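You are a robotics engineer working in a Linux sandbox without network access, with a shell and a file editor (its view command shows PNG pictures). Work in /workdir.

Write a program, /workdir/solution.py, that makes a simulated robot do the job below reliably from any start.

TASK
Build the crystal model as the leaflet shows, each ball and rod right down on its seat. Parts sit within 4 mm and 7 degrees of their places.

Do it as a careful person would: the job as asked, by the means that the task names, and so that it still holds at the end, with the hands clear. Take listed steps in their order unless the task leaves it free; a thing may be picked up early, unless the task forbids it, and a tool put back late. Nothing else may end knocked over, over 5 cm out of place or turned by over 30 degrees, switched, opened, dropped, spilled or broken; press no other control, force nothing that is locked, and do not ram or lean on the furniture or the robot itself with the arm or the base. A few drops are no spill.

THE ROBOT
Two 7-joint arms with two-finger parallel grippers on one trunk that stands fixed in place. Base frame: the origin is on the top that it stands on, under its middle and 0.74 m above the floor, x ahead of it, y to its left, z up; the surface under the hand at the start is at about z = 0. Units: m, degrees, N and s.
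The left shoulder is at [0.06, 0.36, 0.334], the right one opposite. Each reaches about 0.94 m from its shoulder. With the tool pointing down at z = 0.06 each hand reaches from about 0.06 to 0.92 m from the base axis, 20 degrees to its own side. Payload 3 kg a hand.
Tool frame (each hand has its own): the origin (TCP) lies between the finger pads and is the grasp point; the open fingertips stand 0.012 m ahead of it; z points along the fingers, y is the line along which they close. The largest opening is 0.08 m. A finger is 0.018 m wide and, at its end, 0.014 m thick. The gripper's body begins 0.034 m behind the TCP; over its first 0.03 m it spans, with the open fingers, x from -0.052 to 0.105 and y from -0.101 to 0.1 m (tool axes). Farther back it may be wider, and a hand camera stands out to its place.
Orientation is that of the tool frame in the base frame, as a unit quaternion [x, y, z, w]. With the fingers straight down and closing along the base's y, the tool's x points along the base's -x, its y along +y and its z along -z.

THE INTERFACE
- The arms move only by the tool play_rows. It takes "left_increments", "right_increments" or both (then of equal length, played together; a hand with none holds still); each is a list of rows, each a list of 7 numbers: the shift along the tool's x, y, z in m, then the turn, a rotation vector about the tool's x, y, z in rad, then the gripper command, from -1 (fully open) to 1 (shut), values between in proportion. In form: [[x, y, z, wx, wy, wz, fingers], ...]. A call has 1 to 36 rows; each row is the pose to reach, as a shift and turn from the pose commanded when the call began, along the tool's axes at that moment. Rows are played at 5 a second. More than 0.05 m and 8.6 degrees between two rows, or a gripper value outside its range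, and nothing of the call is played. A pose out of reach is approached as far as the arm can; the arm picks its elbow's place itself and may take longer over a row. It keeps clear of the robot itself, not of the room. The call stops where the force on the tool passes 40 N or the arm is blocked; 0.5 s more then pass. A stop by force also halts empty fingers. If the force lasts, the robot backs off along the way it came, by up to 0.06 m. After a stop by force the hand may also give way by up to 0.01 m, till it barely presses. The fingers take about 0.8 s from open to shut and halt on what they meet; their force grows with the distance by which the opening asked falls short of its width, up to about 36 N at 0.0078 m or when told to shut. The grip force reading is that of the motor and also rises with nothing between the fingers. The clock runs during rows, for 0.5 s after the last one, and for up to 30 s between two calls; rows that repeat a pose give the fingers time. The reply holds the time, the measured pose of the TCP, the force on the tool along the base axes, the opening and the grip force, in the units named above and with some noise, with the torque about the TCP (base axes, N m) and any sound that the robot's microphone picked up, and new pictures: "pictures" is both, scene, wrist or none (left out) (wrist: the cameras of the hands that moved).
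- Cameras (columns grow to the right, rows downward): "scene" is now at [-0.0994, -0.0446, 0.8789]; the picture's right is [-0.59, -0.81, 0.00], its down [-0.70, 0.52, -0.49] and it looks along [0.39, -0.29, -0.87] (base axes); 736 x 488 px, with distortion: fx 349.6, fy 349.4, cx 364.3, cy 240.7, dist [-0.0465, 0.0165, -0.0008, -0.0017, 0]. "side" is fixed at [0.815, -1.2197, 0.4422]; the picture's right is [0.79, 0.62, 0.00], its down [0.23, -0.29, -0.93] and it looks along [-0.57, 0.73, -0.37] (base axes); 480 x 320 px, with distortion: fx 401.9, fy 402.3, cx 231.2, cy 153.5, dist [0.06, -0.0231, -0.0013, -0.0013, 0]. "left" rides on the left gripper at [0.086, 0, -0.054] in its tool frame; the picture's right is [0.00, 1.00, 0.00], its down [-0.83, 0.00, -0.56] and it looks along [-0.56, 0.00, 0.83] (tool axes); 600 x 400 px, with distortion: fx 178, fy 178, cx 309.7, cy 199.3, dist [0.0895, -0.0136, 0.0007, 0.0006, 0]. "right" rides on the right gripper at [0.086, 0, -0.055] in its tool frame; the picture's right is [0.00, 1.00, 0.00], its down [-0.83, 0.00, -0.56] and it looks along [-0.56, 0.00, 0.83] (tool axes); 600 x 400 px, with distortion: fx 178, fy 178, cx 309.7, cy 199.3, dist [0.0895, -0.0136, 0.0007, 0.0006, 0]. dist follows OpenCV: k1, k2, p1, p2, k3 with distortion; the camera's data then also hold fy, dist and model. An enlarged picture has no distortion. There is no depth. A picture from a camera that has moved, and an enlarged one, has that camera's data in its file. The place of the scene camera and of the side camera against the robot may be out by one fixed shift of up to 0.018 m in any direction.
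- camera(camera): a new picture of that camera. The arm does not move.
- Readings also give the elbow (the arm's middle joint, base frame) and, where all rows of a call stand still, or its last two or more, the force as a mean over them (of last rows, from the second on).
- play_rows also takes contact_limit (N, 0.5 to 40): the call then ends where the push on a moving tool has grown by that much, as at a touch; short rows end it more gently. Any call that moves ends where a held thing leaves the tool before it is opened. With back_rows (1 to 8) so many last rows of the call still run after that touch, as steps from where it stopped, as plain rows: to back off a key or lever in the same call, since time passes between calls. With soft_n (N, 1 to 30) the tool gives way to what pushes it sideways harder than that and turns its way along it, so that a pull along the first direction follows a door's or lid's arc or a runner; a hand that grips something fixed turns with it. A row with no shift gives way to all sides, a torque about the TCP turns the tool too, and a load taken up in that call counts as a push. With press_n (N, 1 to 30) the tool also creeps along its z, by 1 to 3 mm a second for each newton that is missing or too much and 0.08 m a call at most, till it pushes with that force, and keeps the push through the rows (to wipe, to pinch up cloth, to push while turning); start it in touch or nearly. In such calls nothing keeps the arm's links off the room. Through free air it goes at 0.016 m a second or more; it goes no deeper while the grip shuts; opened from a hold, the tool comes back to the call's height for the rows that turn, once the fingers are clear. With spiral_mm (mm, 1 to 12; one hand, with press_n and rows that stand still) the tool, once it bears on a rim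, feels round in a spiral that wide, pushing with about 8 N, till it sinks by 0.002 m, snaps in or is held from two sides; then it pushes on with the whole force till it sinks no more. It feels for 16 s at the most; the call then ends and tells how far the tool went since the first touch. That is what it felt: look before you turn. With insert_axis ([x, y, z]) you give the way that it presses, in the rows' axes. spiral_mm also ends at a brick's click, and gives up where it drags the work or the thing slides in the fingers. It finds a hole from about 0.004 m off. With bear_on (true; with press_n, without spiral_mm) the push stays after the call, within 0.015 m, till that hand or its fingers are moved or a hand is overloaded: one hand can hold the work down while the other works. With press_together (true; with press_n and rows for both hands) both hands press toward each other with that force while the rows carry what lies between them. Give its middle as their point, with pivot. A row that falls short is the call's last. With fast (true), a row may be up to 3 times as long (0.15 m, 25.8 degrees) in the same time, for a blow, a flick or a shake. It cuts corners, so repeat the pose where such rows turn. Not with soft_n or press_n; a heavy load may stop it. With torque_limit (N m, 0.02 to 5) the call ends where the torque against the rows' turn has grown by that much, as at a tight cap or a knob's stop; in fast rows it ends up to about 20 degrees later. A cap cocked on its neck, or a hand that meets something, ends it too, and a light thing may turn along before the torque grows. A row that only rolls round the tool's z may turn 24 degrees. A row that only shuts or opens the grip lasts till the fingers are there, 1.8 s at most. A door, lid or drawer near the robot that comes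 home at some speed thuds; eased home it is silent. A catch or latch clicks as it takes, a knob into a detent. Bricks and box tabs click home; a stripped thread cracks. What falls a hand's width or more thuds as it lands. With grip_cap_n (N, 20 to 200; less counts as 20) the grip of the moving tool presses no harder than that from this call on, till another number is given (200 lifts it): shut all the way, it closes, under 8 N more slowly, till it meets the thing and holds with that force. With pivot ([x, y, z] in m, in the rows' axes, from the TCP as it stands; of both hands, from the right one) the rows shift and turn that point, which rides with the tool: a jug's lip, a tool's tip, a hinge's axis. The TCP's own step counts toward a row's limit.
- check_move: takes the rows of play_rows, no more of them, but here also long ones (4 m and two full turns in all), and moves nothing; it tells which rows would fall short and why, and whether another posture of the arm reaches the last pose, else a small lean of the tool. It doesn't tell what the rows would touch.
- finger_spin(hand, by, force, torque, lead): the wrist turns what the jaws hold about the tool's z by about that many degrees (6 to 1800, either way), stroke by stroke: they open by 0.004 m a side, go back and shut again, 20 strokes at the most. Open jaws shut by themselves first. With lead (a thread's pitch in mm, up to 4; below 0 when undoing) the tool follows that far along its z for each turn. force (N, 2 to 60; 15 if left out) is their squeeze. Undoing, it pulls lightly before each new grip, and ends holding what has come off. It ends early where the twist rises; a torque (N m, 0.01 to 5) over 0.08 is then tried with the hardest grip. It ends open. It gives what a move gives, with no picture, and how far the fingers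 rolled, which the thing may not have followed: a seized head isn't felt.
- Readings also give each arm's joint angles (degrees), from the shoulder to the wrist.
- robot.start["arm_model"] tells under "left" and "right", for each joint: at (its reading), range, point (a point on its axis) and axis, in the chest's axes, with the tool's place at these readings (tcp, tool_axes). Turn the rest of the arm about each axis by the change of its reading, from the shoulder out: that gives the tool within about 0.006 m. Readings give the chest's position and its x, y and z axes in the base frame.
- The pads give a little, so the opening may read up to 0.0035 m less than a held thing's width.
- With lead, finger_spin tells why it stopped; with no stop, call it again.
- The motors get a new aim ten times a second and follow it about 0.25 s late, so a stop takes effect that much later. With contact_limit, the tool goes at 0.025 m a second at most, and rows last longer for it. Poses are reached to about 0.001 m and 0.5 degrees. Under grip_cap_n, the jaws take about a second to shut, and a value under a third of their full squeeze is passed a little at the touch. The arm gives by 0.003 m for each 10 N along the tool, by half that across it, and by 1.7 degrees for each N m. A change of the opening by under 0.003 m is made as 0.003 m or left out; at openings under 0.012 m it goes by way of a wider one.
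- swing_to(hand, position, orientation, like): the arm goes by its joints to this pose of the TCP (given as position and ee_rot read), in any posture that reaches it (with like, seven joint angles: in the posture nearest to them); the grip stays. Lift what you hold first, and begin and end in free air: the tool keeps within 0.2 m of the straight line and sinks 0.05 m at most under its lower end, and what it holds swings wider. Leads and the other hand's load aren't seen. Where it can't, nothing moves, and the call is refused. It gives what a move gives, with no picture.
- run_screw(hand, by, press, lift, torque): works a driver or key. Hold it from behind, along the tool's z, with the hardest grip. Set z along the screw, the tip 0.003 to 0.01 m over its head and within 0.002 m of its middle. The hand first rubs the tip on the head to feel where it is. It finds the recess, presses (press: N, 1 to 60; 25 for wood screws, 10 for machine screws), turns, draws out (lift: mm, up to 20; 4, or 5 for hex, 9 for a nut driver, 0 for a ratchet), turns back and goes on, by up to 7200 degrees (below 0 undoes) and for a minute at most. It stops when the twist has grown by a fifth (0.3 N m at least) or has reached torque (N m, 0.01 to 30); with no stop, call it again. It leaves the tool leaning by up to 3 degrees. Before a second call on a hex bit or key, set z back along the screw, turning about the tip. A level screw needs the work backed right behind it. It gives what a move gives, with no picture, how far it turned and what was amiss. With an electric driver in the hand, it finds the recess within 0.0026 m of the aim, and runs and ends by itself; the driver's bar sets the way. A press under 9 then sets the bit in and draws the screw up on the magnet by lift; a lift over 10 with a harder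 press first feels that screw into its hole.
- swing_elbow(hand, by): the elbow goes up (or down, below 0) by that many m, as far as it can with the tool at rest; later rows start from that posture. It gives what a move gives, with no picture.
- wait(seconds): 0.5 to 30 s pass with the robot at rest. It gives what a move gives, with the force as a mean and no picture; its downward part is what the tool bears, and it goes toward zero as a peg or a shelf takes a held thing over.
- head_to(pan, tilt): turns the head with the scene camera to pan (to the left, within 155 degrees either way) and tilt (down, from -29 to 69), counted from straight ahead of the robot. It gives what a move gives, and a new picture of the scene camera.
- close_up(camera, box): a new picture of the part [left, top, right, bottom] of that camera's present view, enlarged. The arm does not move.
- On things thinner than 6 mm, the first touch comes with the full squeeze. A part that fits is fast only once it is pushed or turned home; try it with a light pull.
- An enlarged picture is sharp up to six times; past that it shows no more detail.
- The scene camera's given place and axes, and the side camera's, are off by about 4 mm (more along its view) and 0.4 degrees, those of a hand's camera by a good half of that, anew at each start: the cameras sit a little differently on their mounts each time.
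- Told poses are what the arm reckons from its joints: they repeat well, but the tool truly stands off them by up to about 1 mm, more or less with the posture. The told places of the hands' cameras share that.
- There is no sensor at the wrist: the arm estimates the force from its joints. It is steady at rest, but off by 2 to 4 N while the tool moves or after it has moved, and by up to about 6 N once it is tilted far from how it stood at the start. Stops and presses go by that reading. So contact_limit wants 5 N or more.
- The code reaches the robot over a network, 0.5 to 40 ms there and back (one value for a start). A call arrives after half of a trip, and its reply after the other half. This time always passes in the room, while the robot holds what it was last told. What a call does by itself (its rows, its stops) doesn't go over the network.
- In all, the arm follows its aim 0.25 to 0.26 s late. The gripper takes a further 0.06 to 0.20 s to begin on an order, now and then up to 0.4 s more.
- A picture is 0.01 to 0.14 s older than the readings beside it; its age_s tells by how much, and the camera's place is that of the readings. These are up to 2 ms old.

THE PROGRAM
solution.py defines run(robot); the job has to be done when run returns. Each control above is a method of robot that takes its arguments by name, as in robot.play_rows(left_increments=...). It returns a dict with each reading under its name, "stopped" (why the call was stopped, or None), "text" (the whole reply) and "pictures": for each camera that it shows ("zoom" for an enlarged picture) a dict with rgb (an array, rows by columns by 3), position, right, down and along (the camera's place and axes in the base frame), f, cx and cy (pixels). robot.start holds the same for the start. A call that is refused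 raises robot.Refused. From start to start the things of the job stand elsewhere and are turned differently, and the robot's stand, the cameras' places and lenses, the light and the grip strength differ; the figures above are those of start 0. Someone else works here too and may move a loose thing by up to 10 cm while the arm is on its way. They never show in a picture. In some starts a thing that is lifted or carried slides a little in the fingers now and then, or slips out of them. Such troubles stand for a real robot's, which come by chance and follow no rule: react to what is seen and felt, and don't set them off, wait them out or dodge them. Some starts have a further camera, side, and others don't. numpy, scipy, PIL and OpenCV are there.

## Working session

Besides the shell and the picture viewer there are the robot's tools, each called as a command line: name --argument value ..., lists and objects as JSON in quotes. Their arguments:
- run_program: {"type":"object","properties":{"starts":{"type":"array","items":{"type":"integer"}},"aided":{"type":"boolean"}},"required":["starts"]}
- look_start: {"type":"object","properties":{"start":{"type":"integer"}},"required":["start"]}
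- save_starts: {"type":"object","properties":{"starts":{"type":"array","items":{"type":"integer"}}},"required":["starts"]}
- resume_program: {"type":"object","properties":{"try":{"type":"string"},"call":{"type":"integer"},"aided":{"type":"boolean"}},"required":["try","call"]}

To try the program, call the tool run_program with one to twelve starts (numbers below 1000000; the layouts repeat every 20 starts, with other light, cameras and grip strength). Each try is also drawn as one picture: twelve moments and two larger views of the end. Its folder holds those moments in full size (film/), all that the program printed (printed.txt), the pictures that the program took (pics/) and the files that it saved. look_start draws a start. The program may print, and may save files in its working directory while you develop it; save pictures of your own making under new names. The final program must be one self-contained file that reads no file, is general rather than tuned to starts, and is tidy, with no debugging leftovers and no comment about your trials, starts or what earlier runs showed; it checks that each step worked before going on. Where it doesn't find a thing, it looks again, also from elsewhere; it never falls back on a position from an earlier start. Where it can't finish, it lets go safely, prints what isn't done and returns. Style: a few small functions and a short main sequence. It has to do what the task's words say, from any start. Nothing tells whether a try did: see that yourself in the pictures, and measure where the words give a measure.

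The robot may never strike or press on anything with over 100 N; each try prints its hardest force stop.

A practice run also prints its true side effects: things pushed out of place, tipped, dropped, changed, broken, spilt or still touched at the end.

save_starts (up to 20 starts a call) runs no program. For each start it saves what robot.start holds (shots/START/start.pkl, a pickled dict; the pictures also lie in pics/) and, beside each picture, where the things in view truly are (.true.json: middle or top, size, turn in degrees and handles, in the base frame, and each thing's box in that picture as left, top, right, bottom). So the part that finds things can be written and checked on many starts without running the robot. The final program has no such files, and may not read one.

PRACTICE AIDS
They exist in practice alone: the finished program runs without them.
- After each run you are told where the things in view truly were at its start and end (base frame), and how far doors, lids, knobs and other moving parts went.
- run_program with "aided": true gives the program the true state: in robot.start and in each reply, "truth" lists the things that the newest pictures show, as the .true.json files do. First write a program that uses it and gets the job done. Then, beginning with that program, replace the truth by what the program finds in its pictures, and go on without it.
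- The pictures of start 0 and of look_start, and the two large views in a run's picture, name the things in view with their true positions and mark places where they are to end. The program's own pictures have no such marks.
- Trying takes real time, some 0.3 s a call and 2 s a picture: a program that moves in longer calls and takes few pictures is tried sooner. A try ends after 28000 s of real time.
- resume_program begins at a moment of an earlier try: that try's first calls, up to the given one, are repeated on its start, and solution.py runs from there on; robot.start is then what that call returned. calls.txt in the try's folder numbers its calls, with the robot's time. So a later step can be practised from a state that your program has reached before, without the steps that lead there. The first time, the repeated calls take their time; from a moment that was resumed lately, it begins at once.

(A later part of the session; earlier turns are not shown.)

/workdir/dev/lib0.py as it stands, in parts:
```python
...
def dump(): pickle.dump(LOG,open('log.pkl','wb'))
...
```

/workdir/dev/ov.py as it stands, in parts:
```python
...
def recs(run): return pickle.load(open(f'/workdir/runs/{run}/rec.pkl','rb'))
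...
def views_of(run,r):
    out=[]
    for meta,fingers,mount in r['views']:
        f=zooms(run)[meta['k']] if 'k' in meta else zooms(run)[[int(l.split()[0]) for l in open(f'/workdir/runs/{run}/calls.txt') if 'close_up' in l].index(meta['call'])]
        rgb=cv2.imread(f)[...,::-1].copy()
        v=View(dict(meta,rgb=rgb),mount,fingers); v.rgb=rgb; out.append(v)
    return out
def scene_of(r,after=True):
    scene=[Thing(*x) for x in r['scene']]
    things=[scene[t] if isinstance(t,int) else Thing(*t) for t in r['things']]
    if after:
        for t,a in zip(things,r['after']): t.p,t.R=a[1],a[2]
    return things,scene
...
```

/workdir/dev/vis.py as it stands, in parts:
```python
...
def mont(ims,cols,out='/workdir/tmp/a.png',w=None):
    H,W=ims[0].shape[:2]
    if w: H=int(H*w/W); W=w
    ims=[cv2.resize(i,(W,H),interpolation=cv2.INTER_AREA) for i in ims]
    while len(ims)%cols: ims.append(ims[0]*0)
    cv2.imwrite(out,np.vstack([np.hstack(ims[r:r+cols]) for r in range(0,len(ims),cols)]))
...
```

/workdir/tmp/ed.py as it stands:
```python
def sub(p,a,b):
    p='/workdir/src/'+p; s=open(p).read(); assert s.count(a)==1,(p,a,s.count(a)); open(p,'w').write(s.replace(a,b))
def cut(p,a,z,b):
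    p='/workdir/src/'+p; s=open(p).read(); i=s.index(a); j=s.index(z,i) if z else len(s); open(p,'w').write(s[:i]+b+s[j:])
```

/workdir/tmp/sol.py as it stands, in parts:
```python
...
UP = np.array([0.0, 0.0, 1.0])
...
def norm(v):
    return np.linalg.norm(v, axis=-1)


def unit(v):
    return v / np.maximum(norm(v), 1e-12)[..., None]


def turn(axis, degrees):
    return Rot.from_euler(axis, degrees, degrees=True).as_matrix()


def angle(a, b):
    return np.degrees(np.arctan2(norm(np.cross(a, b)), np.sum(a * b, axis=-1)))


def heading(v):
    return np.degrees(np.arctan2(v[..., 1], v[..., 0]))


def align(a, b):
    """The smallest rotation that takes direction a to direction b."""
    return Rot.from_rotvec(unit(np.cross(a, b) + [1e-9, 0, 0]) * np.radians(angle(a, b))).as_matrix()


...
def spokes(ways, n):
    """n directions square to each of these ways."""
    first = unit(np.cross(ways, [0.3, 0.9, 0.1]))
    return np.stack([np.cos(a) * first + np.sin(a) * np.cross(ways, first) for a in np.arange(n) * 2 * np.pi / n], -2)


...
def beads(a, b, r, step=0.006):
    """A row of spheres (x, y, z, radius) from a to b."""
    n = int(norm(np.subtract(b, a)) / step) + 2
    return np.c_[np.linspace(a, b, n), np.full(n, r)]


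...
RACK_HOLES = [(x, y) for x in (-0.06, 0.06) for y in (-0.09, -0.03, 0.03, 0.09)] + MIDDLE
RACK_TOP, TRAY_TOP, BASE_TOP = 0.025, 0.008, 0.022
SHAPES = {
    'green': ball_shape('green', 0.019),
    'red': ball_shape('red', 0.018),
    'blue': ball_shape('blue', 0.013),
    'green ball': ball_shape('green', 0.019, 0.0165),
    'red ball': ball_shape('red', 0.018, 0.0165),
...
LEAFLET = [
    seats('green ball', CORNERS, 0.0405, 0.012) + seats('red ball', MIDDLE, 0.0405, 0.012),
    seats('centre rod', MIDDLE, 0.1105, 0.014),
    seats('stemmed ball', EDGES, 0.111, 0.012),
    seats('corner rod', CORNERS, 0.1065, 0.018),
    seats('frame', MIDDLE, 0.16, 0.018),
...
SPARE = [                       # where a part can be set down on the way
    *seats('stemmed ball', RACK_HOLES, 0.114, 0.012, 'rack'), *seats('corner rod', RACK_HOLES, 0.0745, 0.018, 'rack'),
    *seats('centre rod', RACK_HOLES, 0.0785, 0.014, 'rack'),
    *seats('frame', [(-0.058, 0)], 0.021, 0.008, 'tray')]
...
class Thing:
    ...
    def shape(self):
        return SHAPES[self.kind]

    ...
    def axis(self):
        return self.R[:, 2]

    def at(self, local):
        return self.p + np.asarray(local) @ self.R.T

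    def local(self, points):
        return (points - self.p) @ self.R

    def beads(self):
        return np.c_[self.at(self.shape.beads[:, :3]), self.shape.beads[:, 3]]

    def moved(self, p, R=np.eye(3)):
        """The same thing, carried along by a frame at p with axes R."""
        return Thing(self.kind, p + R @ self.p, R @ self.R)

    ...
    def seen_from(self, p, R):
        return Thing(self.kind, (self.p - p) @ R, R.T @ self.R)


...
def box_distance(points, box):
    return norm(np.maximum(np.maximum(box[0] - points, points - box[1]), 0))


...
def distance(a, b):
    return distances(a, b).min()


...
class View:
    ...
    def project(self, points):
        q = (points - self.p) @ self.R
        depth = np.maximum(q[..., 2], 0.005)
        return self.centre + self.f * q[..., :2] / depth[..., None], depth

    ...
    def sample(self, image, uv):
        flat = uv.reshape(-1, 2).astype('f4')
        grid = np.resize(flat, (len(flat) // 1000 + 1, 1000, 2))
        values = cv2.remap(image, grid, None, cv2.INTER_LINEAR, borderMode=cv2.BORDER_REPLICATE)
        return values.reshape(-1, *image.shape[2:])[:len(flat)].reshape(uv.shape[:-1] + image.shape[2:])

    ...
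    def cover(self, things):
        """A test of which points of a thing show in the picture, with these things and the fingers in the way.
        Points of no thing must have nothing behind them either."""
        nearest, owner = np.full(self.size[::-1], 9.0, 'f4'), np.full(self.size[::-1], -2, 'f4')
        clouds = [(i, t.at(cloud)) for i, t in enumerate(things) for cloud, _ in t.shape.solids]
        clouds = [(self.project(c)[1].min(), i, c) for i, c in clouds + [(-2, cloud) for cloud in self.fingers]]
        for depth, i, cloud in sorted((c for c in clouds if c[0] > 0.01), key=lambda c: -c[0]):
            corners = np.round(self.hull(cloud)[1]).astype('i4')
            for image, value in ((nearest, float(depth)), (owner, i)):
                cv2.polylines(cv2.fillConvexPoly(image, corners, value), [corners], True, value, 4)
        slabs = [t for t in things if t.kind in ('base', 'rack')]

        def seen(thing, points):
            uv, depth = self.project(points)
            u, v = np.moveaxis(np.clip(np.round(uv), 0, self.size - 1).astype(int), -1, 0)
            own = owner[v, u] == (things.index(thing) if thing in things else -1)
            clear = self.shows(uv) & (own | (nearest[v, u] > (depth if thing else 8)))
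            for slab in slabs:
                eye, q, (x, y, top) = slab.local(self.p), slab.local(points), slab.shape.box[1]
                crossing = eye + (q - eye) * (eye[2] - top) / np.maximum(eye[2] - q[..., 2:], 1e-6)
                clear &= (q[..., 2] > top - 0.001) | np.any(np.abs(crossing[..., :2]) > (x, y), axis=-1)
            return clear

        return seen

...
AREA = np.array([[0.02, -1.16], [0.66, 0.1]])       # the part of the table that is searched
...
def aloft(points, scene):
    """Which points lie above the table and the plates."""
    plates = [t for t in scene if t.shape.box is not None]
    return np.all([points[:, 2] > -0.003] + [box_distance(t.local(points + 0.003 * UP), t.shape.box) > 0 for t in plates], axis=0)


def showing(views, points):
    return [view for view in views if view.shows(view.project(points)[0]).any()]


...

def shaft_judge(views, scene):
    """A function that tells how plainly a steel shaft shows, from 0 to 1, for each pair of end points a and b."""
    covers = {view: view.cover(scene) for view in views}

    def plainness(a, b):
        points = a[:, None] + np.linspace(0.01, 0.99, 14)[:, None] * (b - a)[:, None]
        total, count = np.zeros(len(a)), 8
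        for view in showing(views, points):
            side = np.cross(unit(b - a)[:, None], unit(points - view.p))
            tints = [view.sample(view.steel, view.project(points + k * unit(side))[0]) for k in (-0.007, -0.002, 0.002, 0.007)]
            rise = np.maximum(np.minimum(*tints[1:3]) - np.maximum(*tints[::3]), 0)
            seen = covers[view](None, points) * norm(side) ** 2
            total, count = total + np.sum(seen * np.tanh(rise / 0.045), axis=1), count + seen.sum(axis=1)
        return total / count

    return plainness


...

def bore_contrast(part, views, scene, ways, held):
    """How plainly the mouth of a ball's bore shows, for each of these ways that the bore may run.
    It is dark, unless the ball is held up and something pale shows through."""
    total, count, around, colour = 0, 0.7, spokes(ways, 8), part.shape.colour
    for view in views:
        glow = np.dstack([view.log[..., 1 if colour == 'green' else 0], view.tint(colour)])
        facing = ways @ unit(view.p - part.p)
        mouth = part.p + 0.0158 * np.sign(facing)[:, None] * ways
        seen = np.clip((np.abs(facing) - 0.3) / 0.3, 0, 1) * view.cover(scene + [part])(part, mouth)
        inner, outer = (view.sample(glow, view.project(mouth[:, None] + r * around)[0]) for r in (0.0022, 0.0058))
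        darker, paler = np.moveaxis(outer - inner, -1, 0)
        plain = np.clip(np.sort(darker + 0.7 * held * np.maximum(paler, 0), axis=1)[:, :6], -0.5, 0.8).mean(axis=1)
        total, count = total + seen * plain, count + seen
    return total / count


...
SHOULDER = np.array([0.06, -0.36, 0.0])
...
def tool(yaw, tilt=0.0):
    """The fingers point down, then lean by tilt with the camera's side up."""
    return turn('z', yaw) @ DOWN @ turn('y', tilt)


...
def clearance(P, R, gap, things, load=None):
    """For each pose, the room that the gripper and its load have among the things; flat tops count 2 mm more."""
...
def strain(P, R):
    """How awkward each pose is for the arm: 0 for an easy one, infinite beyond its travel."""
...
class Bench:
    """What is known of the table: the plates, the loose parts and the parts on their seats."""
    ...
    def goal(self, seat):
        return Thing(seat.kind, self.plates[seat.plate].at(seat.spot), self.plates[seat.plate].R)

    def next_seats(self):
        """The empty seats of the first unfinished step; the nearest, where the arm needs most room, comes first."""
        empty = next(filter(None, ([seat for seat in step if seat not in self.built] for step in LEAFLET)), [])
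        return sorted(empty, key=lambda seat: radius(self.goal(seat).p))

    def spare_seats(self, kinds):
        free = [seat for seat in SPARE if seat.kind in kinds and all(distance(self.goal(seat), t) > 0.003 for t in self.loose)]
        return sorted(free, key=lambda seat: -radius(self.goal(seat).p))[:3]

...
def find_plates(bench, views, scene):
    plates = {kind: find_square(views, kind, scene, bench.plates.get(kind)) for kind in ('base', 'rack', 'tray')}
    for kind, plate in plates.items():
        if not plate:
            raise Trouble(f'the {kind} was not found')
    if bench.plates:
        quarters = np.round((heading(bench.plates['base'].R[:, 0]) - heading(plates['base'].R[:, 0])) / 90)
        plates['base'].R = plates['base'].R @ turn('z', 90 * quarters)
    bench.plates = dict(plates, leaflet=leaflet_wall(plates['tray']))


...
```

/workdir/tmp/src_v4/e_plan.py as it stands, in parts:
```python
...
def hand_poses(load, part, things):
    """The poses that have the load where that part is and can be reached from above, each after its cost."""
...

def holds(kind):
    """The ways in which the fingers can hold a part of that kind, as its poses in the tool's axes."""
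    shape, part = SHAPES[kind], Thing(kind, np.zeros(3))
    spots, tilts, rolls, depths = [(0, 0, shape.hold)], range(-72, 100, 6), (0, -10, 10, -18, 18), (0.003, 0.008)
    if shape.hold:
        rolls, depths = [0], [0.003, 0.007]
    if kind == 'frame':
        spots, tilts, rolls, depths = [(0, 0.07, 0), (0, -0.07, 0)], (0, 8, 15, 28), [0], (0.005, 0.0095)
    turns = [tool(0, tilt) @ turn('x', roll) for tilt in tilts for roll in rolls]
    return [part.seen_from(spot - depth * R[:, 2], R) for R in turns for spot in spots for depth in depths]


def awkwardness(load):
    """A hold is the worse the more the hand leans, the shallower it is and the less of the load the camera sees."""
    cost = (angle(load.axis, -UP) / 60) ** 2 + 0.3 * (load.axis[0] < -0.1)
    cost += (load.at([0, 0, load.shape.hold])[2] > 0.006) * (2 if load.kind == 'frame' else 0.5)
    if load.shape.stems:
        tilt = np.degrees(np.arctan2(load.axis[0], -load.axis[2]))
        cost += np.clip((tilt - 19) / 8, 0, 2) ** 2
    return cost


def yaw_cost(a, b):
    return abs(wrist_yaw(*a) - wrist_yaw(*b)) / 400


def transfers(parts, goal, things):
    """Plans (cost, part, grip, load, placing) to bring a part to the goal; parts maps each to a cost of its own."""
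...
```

```bash
cd /workdir/tmp; cat > e1.py <<'E'
from ed import *
sub('c_find.py',"""    plates = [t for t in scene if t.shape.box is not None]
    return np.all([points[:, 2] > -0.003] + [box_distance(t.local(points + 0.003 * UP), t.shape.box) > 0 for t in plates], axis=0)
""","""    outside = [box_distance(t.local(points + 0.003 * UP), t.shape.box) > 0 for t in scene if t.kind in PLATES]
    return np.all([points[:, 2] > -0.003] + outside, axis=0)
""")
sub('a_shapes.py',"RACK_TOP, TRAY_TOP, BASE_TOP = 0.025, 0.008, 0.022\n","PLATES = ('base', 'rack', 'tray')\nBASE_TOP, RACK_TOP, TRAY_TOP = 0.022, 0.025, 0.008\n")
sub('f_job.py',"for kind in ('base', 'rack', 'tray')}","for kind in PLATES}")
sub('b_vision.py','''        """A test of which points of a thing show in the picture, with these things and the fingers in the way.
        Points of no thing must have nothing behind them either."""
''','''        """A test of which points of a thing show in the picture, with these things and the fingers in the way.
        Points that are to show alone must have none of the things behind them either."""
''')
sub('b_vision.py',"(depth if thing else 8)","(8 if alone else depth)")
sub('b_vision.py',"def seen(thing, points):","def seen(thing, points, alone=False):")
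cut('c_find.py','def shaft_judge','def bore_contrast','''def steel_judge(views, scene):
    """A function that tells how plainly a lying shaft shows by its tint, from 0 to 1, for each pair of end points."""
    covers = {view: view.cover(scene) for view in views}

    def plainness(ends):
        spans = np.diff(ends, axis=1)
        points = ends[:, :1] + np.linspace(0.01, 0.99, 14)[:, None] * spans
        total, count = np.zeros(len(ends)), 1 + 0.8 * len(views)
        for view in showing(views, points):
            side = np.cross(unit(spans), unit(points - view.p))
            tints = [view.sample(view.steel, view.project(points + r * unit(side))[0]) for r in (-0.007, -0.002, 0.002, 0.007)]
            rise = np.maximum(np.minimum(*tints[1:3]) - np.maximum(*tints[::3]), 0)
            seen = covers[view](None, points, alone=True) * norm(side) ** 2
            total, count = total + np.sum(seen * np.tanh(rise / 0.045), axis=1), count + seen.sum(axis=1)
        return total / count

    return plainness


def steel_spots(views, scene):
    """Points low over the table at which most views show a narrow patch of steel that the scene doesn't explain."""
    (x0, y0), (x1, y1) = AREA
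    grid = np.mgrid[x0:x1:0.005, y0:y1:0.005, 0.007:0.1:0.005].reshape(3, -1).T
    grid, total, count = grid[aloft(grid, scene)], 0, 1
    for view in views:
        ridges = cv2.morphologyEx(view.steel, cv2.MORPH_TOPHAT, np.ones((int(view.f / 20),) * 2))
        seen = view.cover(scene)(None, grid, alone=True)
        total, count = total + seen * (view.sample(ridges, view.project(grid)[0]) > 0.045), count + seen
    return grid[total > 0.55 * count]


def rod_ends(middles, ways):
    return middles[..., None, :] + SHAPES['corner rod'].foot * np.stack([-ways, ways], axis=-2)


def hone_rod(ends, plainness):
    """The ends of a corner rod, moved to where it shows best nearby."""
    scatter = np.random.default_rng(0).normal(size=(500, 2, 2)) * (np.arange(500) > 0)[:, None, None]
    for spread in np.geomspace(0.006, 0.0005, 7):
        tries = ends + spread * scatter @ spokes(unit(ends[1] - ends[0]), 4)[:2]
        a, b = tries[plainness(tries).argmax()]
        tries = rod_ends((a + b) / 2 + np.linspace(-8, 8, 61)[:, None] * spread * unit(b - a), unit(b - a))
        ends = tries[plainness(tries).argmax()]
    return ends


def find_rod(views, scene, near=None):
    """The plainest corner rod that lies or leans anywhere, or near the given one; or None."""
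    plainness, honed = steel_judge(views, scene), []
    if near:
        guesses = rod_ends(near.p[None], near.axis)
    else:
        spots = steel_spots(views, scene)
        a, b = spots[np.random.default_rng(0).permutation(cKDTree(spots).query_pairs(0.1, output_type='ndarray'))[:30000].T]
        guesses = rod_ends((a + b) / 2, unit(a - b))[norm(a - b) > 0.03]
    guesses = guesses[np.argsort(-plainness(guesses))]
    while len(guesses) and len(honed) < 5:
        honed.append(hone_rod(guesses[0], plainness))
        guesses = guesses[norm(guesses.mean(axis=1) - guesses[0].mean(axis=0)) > 0.02]
    merit = plainness(np.reshape(honed, (-1, 2, 3)))
    print(np.round(merit, 2))
    if merit.max(initial=0) < 0.45:
        return None
    a, b = sorted(honed[merit.argmax()], key=lambda end: end[2])
    rod = Thing('corner rod', (a + b) / 2, align(UP, b - a))
    sunk = (rod.moved(-drop * UP) for drop in np.arange(0.003, -0.005, -0.0005))     # it seems higher than it is
    return next((t for t in sunk if aloft(t.beads()[:, :3] - 0.008 * UP, scene).all()), rod)


''')
E
python3 e1.py; cd ..; cat > tmp/t52.py <<'E'
import sys; sys.path.insert(0,'/workdir/dev')
from ov import *
import sol
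def d(x): return x and f'{(x.p*1e3).round(1)} t{angle(x.axis,UP):.0f} h{heading(x.axis):.0f}'
OUT={}
for s in map(int,sys.argv[1:]):
    run=f'021_start{s}'; R=recs(run); r=[r for r in R if r['who']=='data'][0]
    V=views_of(run,r); sc=scene_of(r)[1]
    print(s,'truth',[(np.round(np.array(t['centre'])*1e3).tolist(),t['tilt']) for t in r['truth']])
    for name,v in (('1',V[:10]),):
        F=[]
        while True:
            t=time.time(); rod=find_rod(v,sc+F); print('  ',name,f'{time.time()-t:.0f}s',d(rod),flush=True)
            if not rod or len(F)>3: break
            for n in R:
                if n['who']=='near' and norm(np.array(n['truth']['centre'])-rod.p)<.04:
                    rod=find_rod(views_of(run,n),sc+F,rod); print('      second',d(rod))
            F.append(rod)
    OUT[s]=([(t.kind,t.p,t.R) for t in sc],[(t.kind,t.p,t.R) for t in F])
pickle.dump(OUT,open('tmp/rods.pkl','wb'))
E
python3 tmp/t52.py 101 102 103 104 105 106 107
```

```text
101 truth [([329.0, -518.0, 26.0], 90), ([180.0, -601.0, 10.0], 95)]
[0.78 0.79 0.79 0.78 0.71]
   1 4s [ 245.2 -373.3    6.2] t89 h8
[0.78 0.78 0.78 0.71 0.78]
   1 4s [ 179.7 -599.6   11.1] t84 h-53
[0.85]
      second [ 180.3 -600.4   11.2] t84 h-53
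[0.71 0.71 0.71 0.34 0.71]
   1 4s [ 330.8 -518.3   27.5] t90 h-4
[0.78]
      second [ 329.7 -518.4   27.6] t90 h-4
[0.17 0.16 0.17 0.19 0.16]
   1 4s None
102 truth [([260.0, -365.0, 75.0], 7), ([297.0, -558.0, 26.0], 90)]
[0.76 0.72 0.76 0.76 0.7 ]
   1 4s [ 278.8 -670.3    5.6] t90 h175
[0.74 0.69 0.74 0.7  0.7 ]
   1 4s [ 178.  -407.6    6.8] t89 h3
[0.7  0.7  0.7  0.69 0.58]
   1 4s [ 297.5 -556.8   28. ] t90 h-15
[0.78]
      second [ 296.9 -556.6   28.3] t90 h-15
[0.36 0.29 0.35 0.34 0.21]
   1 4s None
103 truth [([218.0, -621.0, 5.0], 90), ([236.0, -431.0, 26.0], 90)]
[0.71 0.83 0.71 0.71 0.83]
   1 4s [ 217.7 -619.5    5.8] t90 h-3
[0.86]
      second [ 217.5 -619.9    5.9] t90 h-3
[0.71 0.71 0.71 0.67 0.58]
   1 4s [ 293.2 -399.6   27.2] t90 h10
[0.67 0.67 0.58 0.49 0.67]
   1 4s [ 235.1 -429.6   27. ] t90 h-4
[0.75]
      second [ 235.1 -429.5   27.1] t90 h-4
[0.37 0.37 0.35 0.23 0.22]
   1 3s None
104 truth [([345.0, -473.0, 26.0], 90), ([267.0, -655.0, 18.0], 84)]
[0.77 0.78 0.78 0.73 0.67]
   1 4s [ 185.8 -383.     5.5] t90 h-167
[0.77 0.75 0.66 0.72 0.67]
   1 4s [ 254.4 -635.7   20.5] t90 h122
[0.86]
      second [ 255.7 -636.1   20.6] t90 h122
[0.66 0.67 0.66 0.66 0.39]
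   1 4s [ 347.4 -474.2   27.6] t89 h157
[0.77]
      second [ 344.2 -472.8   27.5] t90 h-23
[0.39 0.39 0.33 0.38 0.35]
   1 3s None
105 truth [([274.0, -559.0, 26.0], 90), ([227.0, -627.0, 5.0], 90)]
[0.81 0.76 0.81 0.76 0.76]
   1 4s [ 224.9 -626.3    6.1] t89 h-7
[0.86]
      second [ 225.6 -626.2    5.6] t90 h-7
[0.76 0.76 0.76 0.66 0.66]
   1 4s [ 258.9 -355.3    6.6] t89 h-0
[0.66 0.66 0.56 0.66 0.37]
   1 3s [ 273.4 -559.1   27.9] t90 h-16
[0.72]
      second [ 273.2 -558.8   27.6] t90 h-16
[0.37 0.37 0.36 0.32 0.24]
   1 3s None
106 truth [([321.0, -477.0, 32.0], 97), ([237.0, -614.0, 9.0], 95)]
[0.8  0.72 0.8  0.8  0.72]
   1 4s [ 235.4 -612.7   10.6] t85 h-34
[0.86]
      second [ 236.  -612.8   10.6] t85 h-34
[0.72 0.72 0.72 0.72 0.58]
   1 4s [ 311.3 -421.    26.1] t85 h83
[0.6  0.6  0.6  0.39 0.38]
   1 4s [ 328.9 -476.2   35.2] t83 h-174
[0.72]
      second [ 320.8 -476.8   34.9] t83 h-174
[0.4  0.38 0.28 0.38 0.37]
   1 3s None
107 truth [([315.0, -370.0, 75.0], 0), ([203.0, -535.0, 22.0], 106)]
[0.75 0.63 0.52 0.75 0.63]
   1 4s [ 294.3 -413.1    6.2] t89 h-3
[0.63 0.63 0.52 0.63 0.63]
   1 4s [ 202.3 -533.5   23.4] t73 h-5
[0.65]
      second [ 202.4 -533.2   22.3] t74 h-5
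[0.63 0.63 0.48 0.63 0.4 ]
   1 4s [ 189.6 -495.4   21.2] t75 h-3
[0.35 0.33 0.29 0.34 0.23]
   1 4s None
```

```bash
cd /workdir/tmp; cat > e1.py <<'E'
from ed import *
sub('c_find.py',"        return total / count\n\n    return plainness","        return total / count * aloft(points - 0.005 * UP, scene).mean(axis=1)\n\n    return plainness")
sub('c_find.py',"np.all([points[:, 2] > -0.003] + outside","np.all([points[..., 2] > -0.003] + outside")
sub('c_find.py',"    print(np.round(merit, 2))\n    if merit.max(initial=0) < 0.45:","    if merit.max(initial=0) < 0.5:")
cut('e_plan.py','def holds','def yaw_cost','''def holds(kind):
    """The ways in which the fingers can hold a part of that kind, as its poses in the tool's axes.
    Only the corners of the pads can take a rod off a flat top."""
    shape, part = SHAPES[kind], Thing(kind, np.zeros(3))
    spots, tilts, rolls, pads = [(0, 0, shape.hold)], range(-72, 100, 6), (0, -10, 10, -18, 18), [(0, 0.003), (0, 0.008)]
    if shape.hold:
        rolls, pads = [0], [(0, 0.003), (0, 0.007), (0.006, 0.009)]
    if kind == 'frame':
        spots, tilts, rolls, pads = [(0, 0.07, 0), (0, -0.07, 0)], (0, 8, 15, 28), [0], [(0, 0.005), (0, 0.0095)]
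    turns = [(tool(0, tilt) @ turn('x', roll), np.sign(tilt)) for tilt in tilts for roll in rolls]
    return [part.seen_from(spot - R @ (side * x, 0, z), R) for R, side in turns for spot in spots for x, z in pads]


def awkwardness(load):
    """A hold is the worse the more the hand leans, the shallower it is and the less of the load the camera sees."""
    cost = (angle(load.axis, -UP) / 60) ** 2 + 0.3 * (load.axis[0] < -0.1)
    spot = min(norm(load.at([(0, y, load.shape.hold) for y in (-0.07, 0, 0.07)])))
    cost += np.interp(spot, (0.005, 0.007, 0.008, 0.0095), (0, 0.5, 0.5, 2))
    if load.shape.stems:
        tilt = np.degrees(np.arctan2(load.axis[0], -load.axis[2]))
        cost += np.clip((tilt - 19) / 8, 0, 2) ** 2
    return cost


''')
E
python3 e1.py; cd ..; python3 tmp/t52.py 101 102 103 104 105 106 107 | grep -A1 -B1 "25[0-9].[0-9] -63\|267\|31[0-9].[0-9] -4"; cat > tmp/t54.py <<'E'
import sys; sys.path.insert(0,'/workdir/dev')
from ov import *
def d(x): return x and f'{(x.p*1e3).round(1)} t{angle(x.axis,UP):.0f} h{heading(x.axis):.0f}'
for s,(sc,F) in pickle.load(open('tmp/rods.pkl','rb')).items():
    sc=[Thing(*x) for x in sc]; pl={t.kind:t for t in sc if t.kind in PLATES+('leaflet',)}
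    b=Bench(None,pl); b.built={seat:b.goal(seat) for st in LEAFLET[:3] for seat in st}
    loose=[t for t in sc if t.kind in('frame','green ball','red ball')]+[b.goal(x) for x in SPARE if x.kind=='corner rod' and x.spot[0]<0][:3]
    for x in F:
        rod=Thing(*x); 
        if min(distance(rod,t) for t in b.built.values())<0: print(s,d(rod),'(in model)'); continue
        b.loose=[rod]+loose; t=time.time(); out=[]
        for seat in b.next_seats()+b.spare_seats({'corner rod'})[:1]:
            P=transfers({rod:0},b.goal(seat),b.things)
            if P:
                c,_,grip,load,placing=P[0]; ax=load.axis
                out.append(f'{len(P)}:{c:.0f}/t{np.degrees(np.arctan2(ax[0],-ax[2])):.0f}')
            else: out.append('-')
        n=sum(len(hand_poses(l,rod,b.things)) for l in holds('corner rod'))
        print(s,d(rod),'grips',n,out,f'{time.time()-t:.0f}s',flush=True)
E
python3 tmp/t54.py
```

```text
   1 4s None
104 truth [([345.0, -473.0, 26.0], 90), ([267.0, -655.0, 18.0], 84)]
   1 4s [ 185.8 -383.     5.5] t90 h-167
   1 4s [ 267.7 -655.7   22.2] t86 h122
      second [ 267.2 -655.    22.3] t86 h122
   1 4s [ 347.8 -474.4   28. ] t89 h157
--
      second [ 236.  -612.8   10.6] t85 h-34
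   1 4s [ 311.5 -420.8   29.3] t88 h-97
   1 4s [ 319.8 -477.2   34.9] t84 h-174
      second [ 320.9 -476.8   35.2] t83 h-174
101 [ 245.2 -373.3    6.2] t89 h8 grips 0 ['-', '-', '-', '-', '-'] 3s
101 [ 180.3 -600.4   11.2] t84 h-53 grips 0 ['-', '-', '-', '-', '-'] 3s
101 [ 329.8 -518.3   27.5] t90 h-4 grips 0 ['-', '-', '-', '-', '-'] 3s
102 [ 278.8 -670.3    5.6] t90 h175 grips 0 ['-', '-', '-', '-', '-'] 4s
102 [ 178.  -407.6    6.8] t89 h3 grips 0 ['-', '-', '-', '-', '-'] 3s
102 [ 296.9 -556.6   28.3] t90 h-15 grips 0 ['-', '-', '-', '-', '-'] 3s
103 [ 217.5 -619.9    5.9] t90 h-3 grips 0 ['-', '-', '-', '-', '-'] 3s
103 [ 293.2 -399.6   27.2] t90 h10 grips 0 ['-', '-', '-', '-', '-'] 2s
103 [ 235.1 -429.5   27.1] t90 h-4 (in model)
104 [ 185.8 -383.     5.5] t90 h-167 grips 0 ['-', '-', '-', '-', '-'] 3s
104 [ 267.2 -655.    22.3] t86 h122 grips 0 ['-', '-', '-', '-', '-'] 4s
104 [ 344.2 -472.8   27.1] t90 h-23 grips 0 ['-', '-', '-', '-', '-'] 3s
105 [ 225.7 -626.2    5.4] t90 h-7 grips 0 ['-', '-', '-', '-', '-'] 3s
105 [ 258.9 -355.3    6.6] t89 h-0 grips 0 ['-', '-', '-', '-', '-'] 3s
105 [ 273.2 -558.8   27.6] t90 h-16 (in model)
106 [ 236.  -612.8   10.6] t85 h-34 grips 0 ['-', '-', '-', '-', '-'] 3s
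106 [ 311.5 -420.8   29.3] t88 h-97 (in model)
106 [ 320.9 -476.8   35.2] t83 h-174 (in model)
107 [ 294.3 -413.1    6.2] t89 h-3 grips 0 ['-', '-', '-', '-', '-'] 3s
107 [ 189.4 -495.4   21.4] t75 h-3 grips 0 ['-', '-', '-', '-', '-'] 3s
107 [ 202.2 -533.1   22.4] t74 h-5 grips 0 ['-', '-', '-', '-', '-'] 3s
```

```bash
cd /workdir; cat > tmp/t55.py <<'E'
import sys; sys.path.insert(0,'/workdir/dev')
from ov import *
for h in (0,90,45):
    rod=Thing('corner rod',np.array([.4,-.5,.005]),align(UP,turn('z',h)[:,0]))
    for l in holds('corner rod'):
        H=hand_poses(l,rod,[rod])
        if H: print(h,round(np.degrees(np.arctan2(l.axis[0],-l.axis[2]))),l.at([0,0,.039]).round(4),len(H),round(H[0][0],1),round(awkwardness(l),1))
E
python3 tmp/t55.py | head -70
```

```text
0 -72 [-0.006  0.     0.009] 1 8.5 3.7
0 -66 [-0.006  0.     0.009] 1 8.6 3.5
0 -60 [-0.006  0.     0.009] 1 8.7 3.3
0 -54 [-0.006  0.     0.009] 1 8.8 3.1
0 -48 [-0.006  0.     0.009] 1 8.8 2.9
0 -42 [-0.006  0.     0.009] 1 8.8 2.8
0 72 [0.006 0.    0.009] 1 9.0 7.4
0 78 [0.006 0.    0.009] 1 8.4 7.7
0 84 [0.006 0.    0.009] 1 8.2 8.0
0 90 [0.006 0.    0.009] 1 8.0 8.2
0 96 [0.006 0.    0.009] 1 9.0 8.6
90 -72 [-0.006  0.     0.009] 2 8.5 3.7
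90 -66 [-0.006  0.     0.009] 2 8.6 3.5
90 -60 [-0.006  0.     0.009] 2 8.7 3.3
90 -54 [-0.006  0.     0.009] 2 8.8 3.1
90 -48 [-0.006  0.     0.009] 2 8.8 2.9
90 -42 [-0.006  0.     0.009] 2 8.8 2.8
90 60 [0.006 0.    0.009] 2 8.8 7.0
90 66 [0.006 0.    0.009] 2 8.7 7.2
90 72 [0.006 0.    0.009] 2 8.6 7.4
90 78 [0.006 0.    0.009] 2 8.4 7.7
90 84 [0.006 0.    0.009] 2 8.3 8.0
90 90 [0.    0.    0.007] 1 9.6 6.8
90 90 [0.006 0.    0.009] 2 3.3 8.2
90 96 [0.006 0.    0.009] 2 9.1 8.6
45 -72 [-0.006  0.     0.009] 1 8.5 3.7
45 -66 [-0.006  0.     0.009] 1 8.6 3.5
45 -60 [-0.006  0.     0.009] 1 8.7 3.3
45 -54 [-0.006  0.     0.009] 1 8.8 3.1
45 -48 [-0.006  0.     0.009] 1 8.8 2.9
45 -42 [-0.006  0.     0.009] 1 8.8 2.8
45 60 [0.006 0.    0.009] 1 8.7 7.0
45 66 [0.006 0.    0.009] 1 8.6 7.2
45 72 [0.006 0.    0.009] 1 8.5 7.4
45 78 [0.006 0.    0.009] 1 8.3 7.7
45 84 [0.006 0.    0.009] 1 8.2 8.0
45 90 [0.    0.    0.007] 1 9.3 6.8
45 90 [0.006 0.    0.009] 1 3.0 8.2
45 96 [0.006 0.    0.009] 1 9.0 8.6
```

```bash
cd /workdir; cat > tmp/t56.py <<'E'
import sys; sys.path.insert(0,'/workdir/dev')
from ov import *
def d(x): return x and f'{(x.p*1e3).round(1)} t{angle(x.axis,UP):.0f} h{heading(x.axis):.0f}'
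def plan_view(things,extra=()):
    im=np.full((420,800,3),255,'u1'); P=lambda p:(int((p[1]+.92)*1000),int((p[0]-.08)*1000))
    for t in things:
        if t.shape.box is not None and t.kind!='leaflet': cv2.polylines(im,[np.array([P(q) for q in t.at(t.shape.marks[0][0])])],True,(0,0,0),1)
        if t.kind=='leaflet': cv2.polylines(im,[np.array([P(q) for q in t.at(t.shape.marks[0][0])])],True,(0,128,255),1); continue
        for q in t.beads():
            if q[3]>0: cv2.circle(im,P(q),int(q[3]*1000),(0,0,255) if t in extra else (0,140,0) if q[2]<.07 else (200,0,0),1)
    cv2.circle(im,P(SHOULDER),80,(128,128,128),1)
    return im
ims=[]
for s,(sc,F) in pickle.load(open('tmp/rods.pkl','rb')).items():
    sc=[Thing(*x) for x in sc]; pl={t.kind:t for t in sc if t.kind in PLATES+('leaflet',)}
    b=Bench(None,pl); b.built={seat:b.goal(seat) for st in LEAFLET[:3] for seat in st}
    loose=[t for t in sc if t.kind in('frame','green ball','red ball')]+[b.goal(x) for x in SPARE if x.kind=='corner rod' and x.spot[0]<0][:3]
    b.loose=loose; rods=[Thing(*x) for x in F]; ims.append(plan_view(b.things+rods,rods))
    for rod in rods:
        best=[]
        for l in holds('corner rod'):
            slant=turn('z',heading(rod.axis))@turn('y',angle(rod.axis,UP)); T=slant@turn('z',np.arange(0,360,10)[:,None]); T=np.vstack([T,T@turn('x',180)])
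            R=T@l.R.T; P=rod.p-R@l.p; ok=strain(P,R)<np.inf
            if not ok.any(): continue
            P,R=P[ok],R[ok]; f=np.min([clearance(P+z*UP,R,.024,b.things) for z in (0,.02,.05)],axis=0); i=f.argmax()
            best.append((f[i],l,P[i],R[i]))
        if not best: print(s,d(rod),'no strain-ok pose'); continue
        f,l,P,R=max(best,key=lambda x:x[0])
        lim=[(t.kind,round(1e3*min(clearance((P+z*UP)[None],R[None],.024,[t])[0] for z in (0,.02,.05)),1)) for t in b.things]
        print(s,d(rod),f'free {f*1e3:.1f} tilt {np.degrees(np.arctan2(l.axis[0],-l.axis[2])):.0f}',sorted(lim,key=lambda x:x[1])[:3])
mont(ims,3,w=640)
E
python3 tmp/t56.py
```

```text
101 [ 245.2 -373.3    6.2] t89 h8 free -5.8 tilt -48 [('stemmed ball', np.float64(-5.8)), ('green ball', np.float64(-4.1)), ('base', np.float64(0.2))]
101 [ 180.3 -600.4   11.2] t84 h-53 free 2.0 tilt -72 [('base', np.float64(2.0)), ('tray', np.float64(2.2)), ('green ball', np.float64(2.8))]
101 [ 329.8 -518.3   27.5] t90 h-4 free -7.8 tilt -48 [('stemmed ball', np.float64(-7.8)), ('green ball', np.float64(-6.0)), ('base', np.float64(-4.1))]
102 [ 278.8 -670.3    5.6] t90 h175 free 0.2 tilt 90 [('base', np.float64(0.2)), ('rack', np.float64(0.2)), ('tray', np.float64(0.2))]
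102 [ 178.  -407.6    6.8] t89 h3 free -18.0 tilt -54 [('stemmed ball', np.float64(-18.0)), ('base', np.float64(-10.9)), ('rack', np.float64(-10.9))]
102 [ 296.9 -556.6   28.3] t90 h-15 free -14.5 tilt 96 [('stemmed ball', np.float64(-14.5)), ('stemmed ball', np.float64(-13.9)), ('centre rod', np.float64(-12.0))]
103 [ 217.5 -619.9    5.9] t90 h-3 free 0.2 tilt 90 [('base', np.float64(0.2)), ('rack', np.float64(0.2)), ('tray', np.float64(0.2))]
103 [ 293.2 -399.6   27.2] t90 h10 free -14.6 tilt -72 [('green ball', np.float64(-14.6)), ('base', np.float64(2.0)), ('rack', np.float64(2.0))]
103 [ 235.1 -429.5   27.1] t90 h-4 free -16.5 tilt -66 [('stemmed ball', np.float64(-16.5)), ('green ball', np.float64(-14.3)), ('centre rod', np.float64(-12.9))]
104 [ 185.8 -383.     5.5] t90 h-167 free -14.2 tilt -60 [('stemmed ball', np.float64(-14.2)), ('base', np.float64(-9.8)), ('rack', np.float64(-9.8))]
104 [ 267.2 -655.    22.3] t86 h122 free 0.7 tilt 96 [('stemmed ball', np.float64(0.7)), ('tray', np.float64(2.0)), ('leaflet', np.float64(2.0))]
104 [ 344.2 -472.8   27.1] t90 h-23 free -9.3 tilt -36 [('green ball', np.float64(-9.3)), ('stemmed ball', np.float64(-9.2)), ('base', np.float64(2.0))]
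105 [ 225.7 -626.2    5.4] t90 h-7 free 2.0 tilt 78 [('tray', np.float64(2.0)), ('leaflet', np.float64(2.0)), ('base', np.float64(3.7))]
105 [ 258.9 -355.3    6.6] t89 h-0 free -9.3 tilt -42 [('stemmed ball', np.float64(-9.3)), ('green ball', np.float64(-5.8)), ('corner rod', np.float64(-4.5))]
105 [ 273.2 -558.8   27.6] t90 h-16 free -8.3 tilt -54 [('stemmed ball', np.float64(-8.3)), ('frame', np.float64(-7.9)), ('base', np.float64(-7.5))]
106 [ 236.  -612.8   10.6] t85 h-34 free 0.5 tilt -72 [('tray', np.float64(0.5)), ('frame', np.float64(0.7)), ('stemmed ball', np.float64(2.9))]
106 [ 311.5 -420.8   29.3] t88 h-97 free -5.0 tilt -66 [('corner rod', np.float64(-5.0)), ('stemmed ball', np.float64(-4.5)), ('green ball', np.float64(-3.5))]
106 [ 320.9 -476.8   35.2] t83 h-174 free -13.0 tilt 90 [('centre rod', np.float64(-13.0)), ('stemmed ball', np.float64(-12.9)), ('stemmed ball', np.float64(-12.8))]
107 [ 294.3 -413.1    6.2] t89 h-3 free -5.0 tilt -54 [('corner rod', np.float64(-5.0)), ('base', np.float64(-4.1)), ('rack', np.float64(-4.1))]
107 [ 189.4 -495.4   21.4] t75 h-3 free -18.0 tilt -72 [('stemmed ball', np.float64(-18.0)), ('green ball', np.float64(-16.9)), ('base', np.float64(2.0))]
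107 [ 202.2 -533.1   22.4] t74 h-5 free -2.0 tilt 96 [('base', np.float64(-2.0)), ('rack', np.float64(-2.0)), ('tray', np.float64(-2.0))]
```

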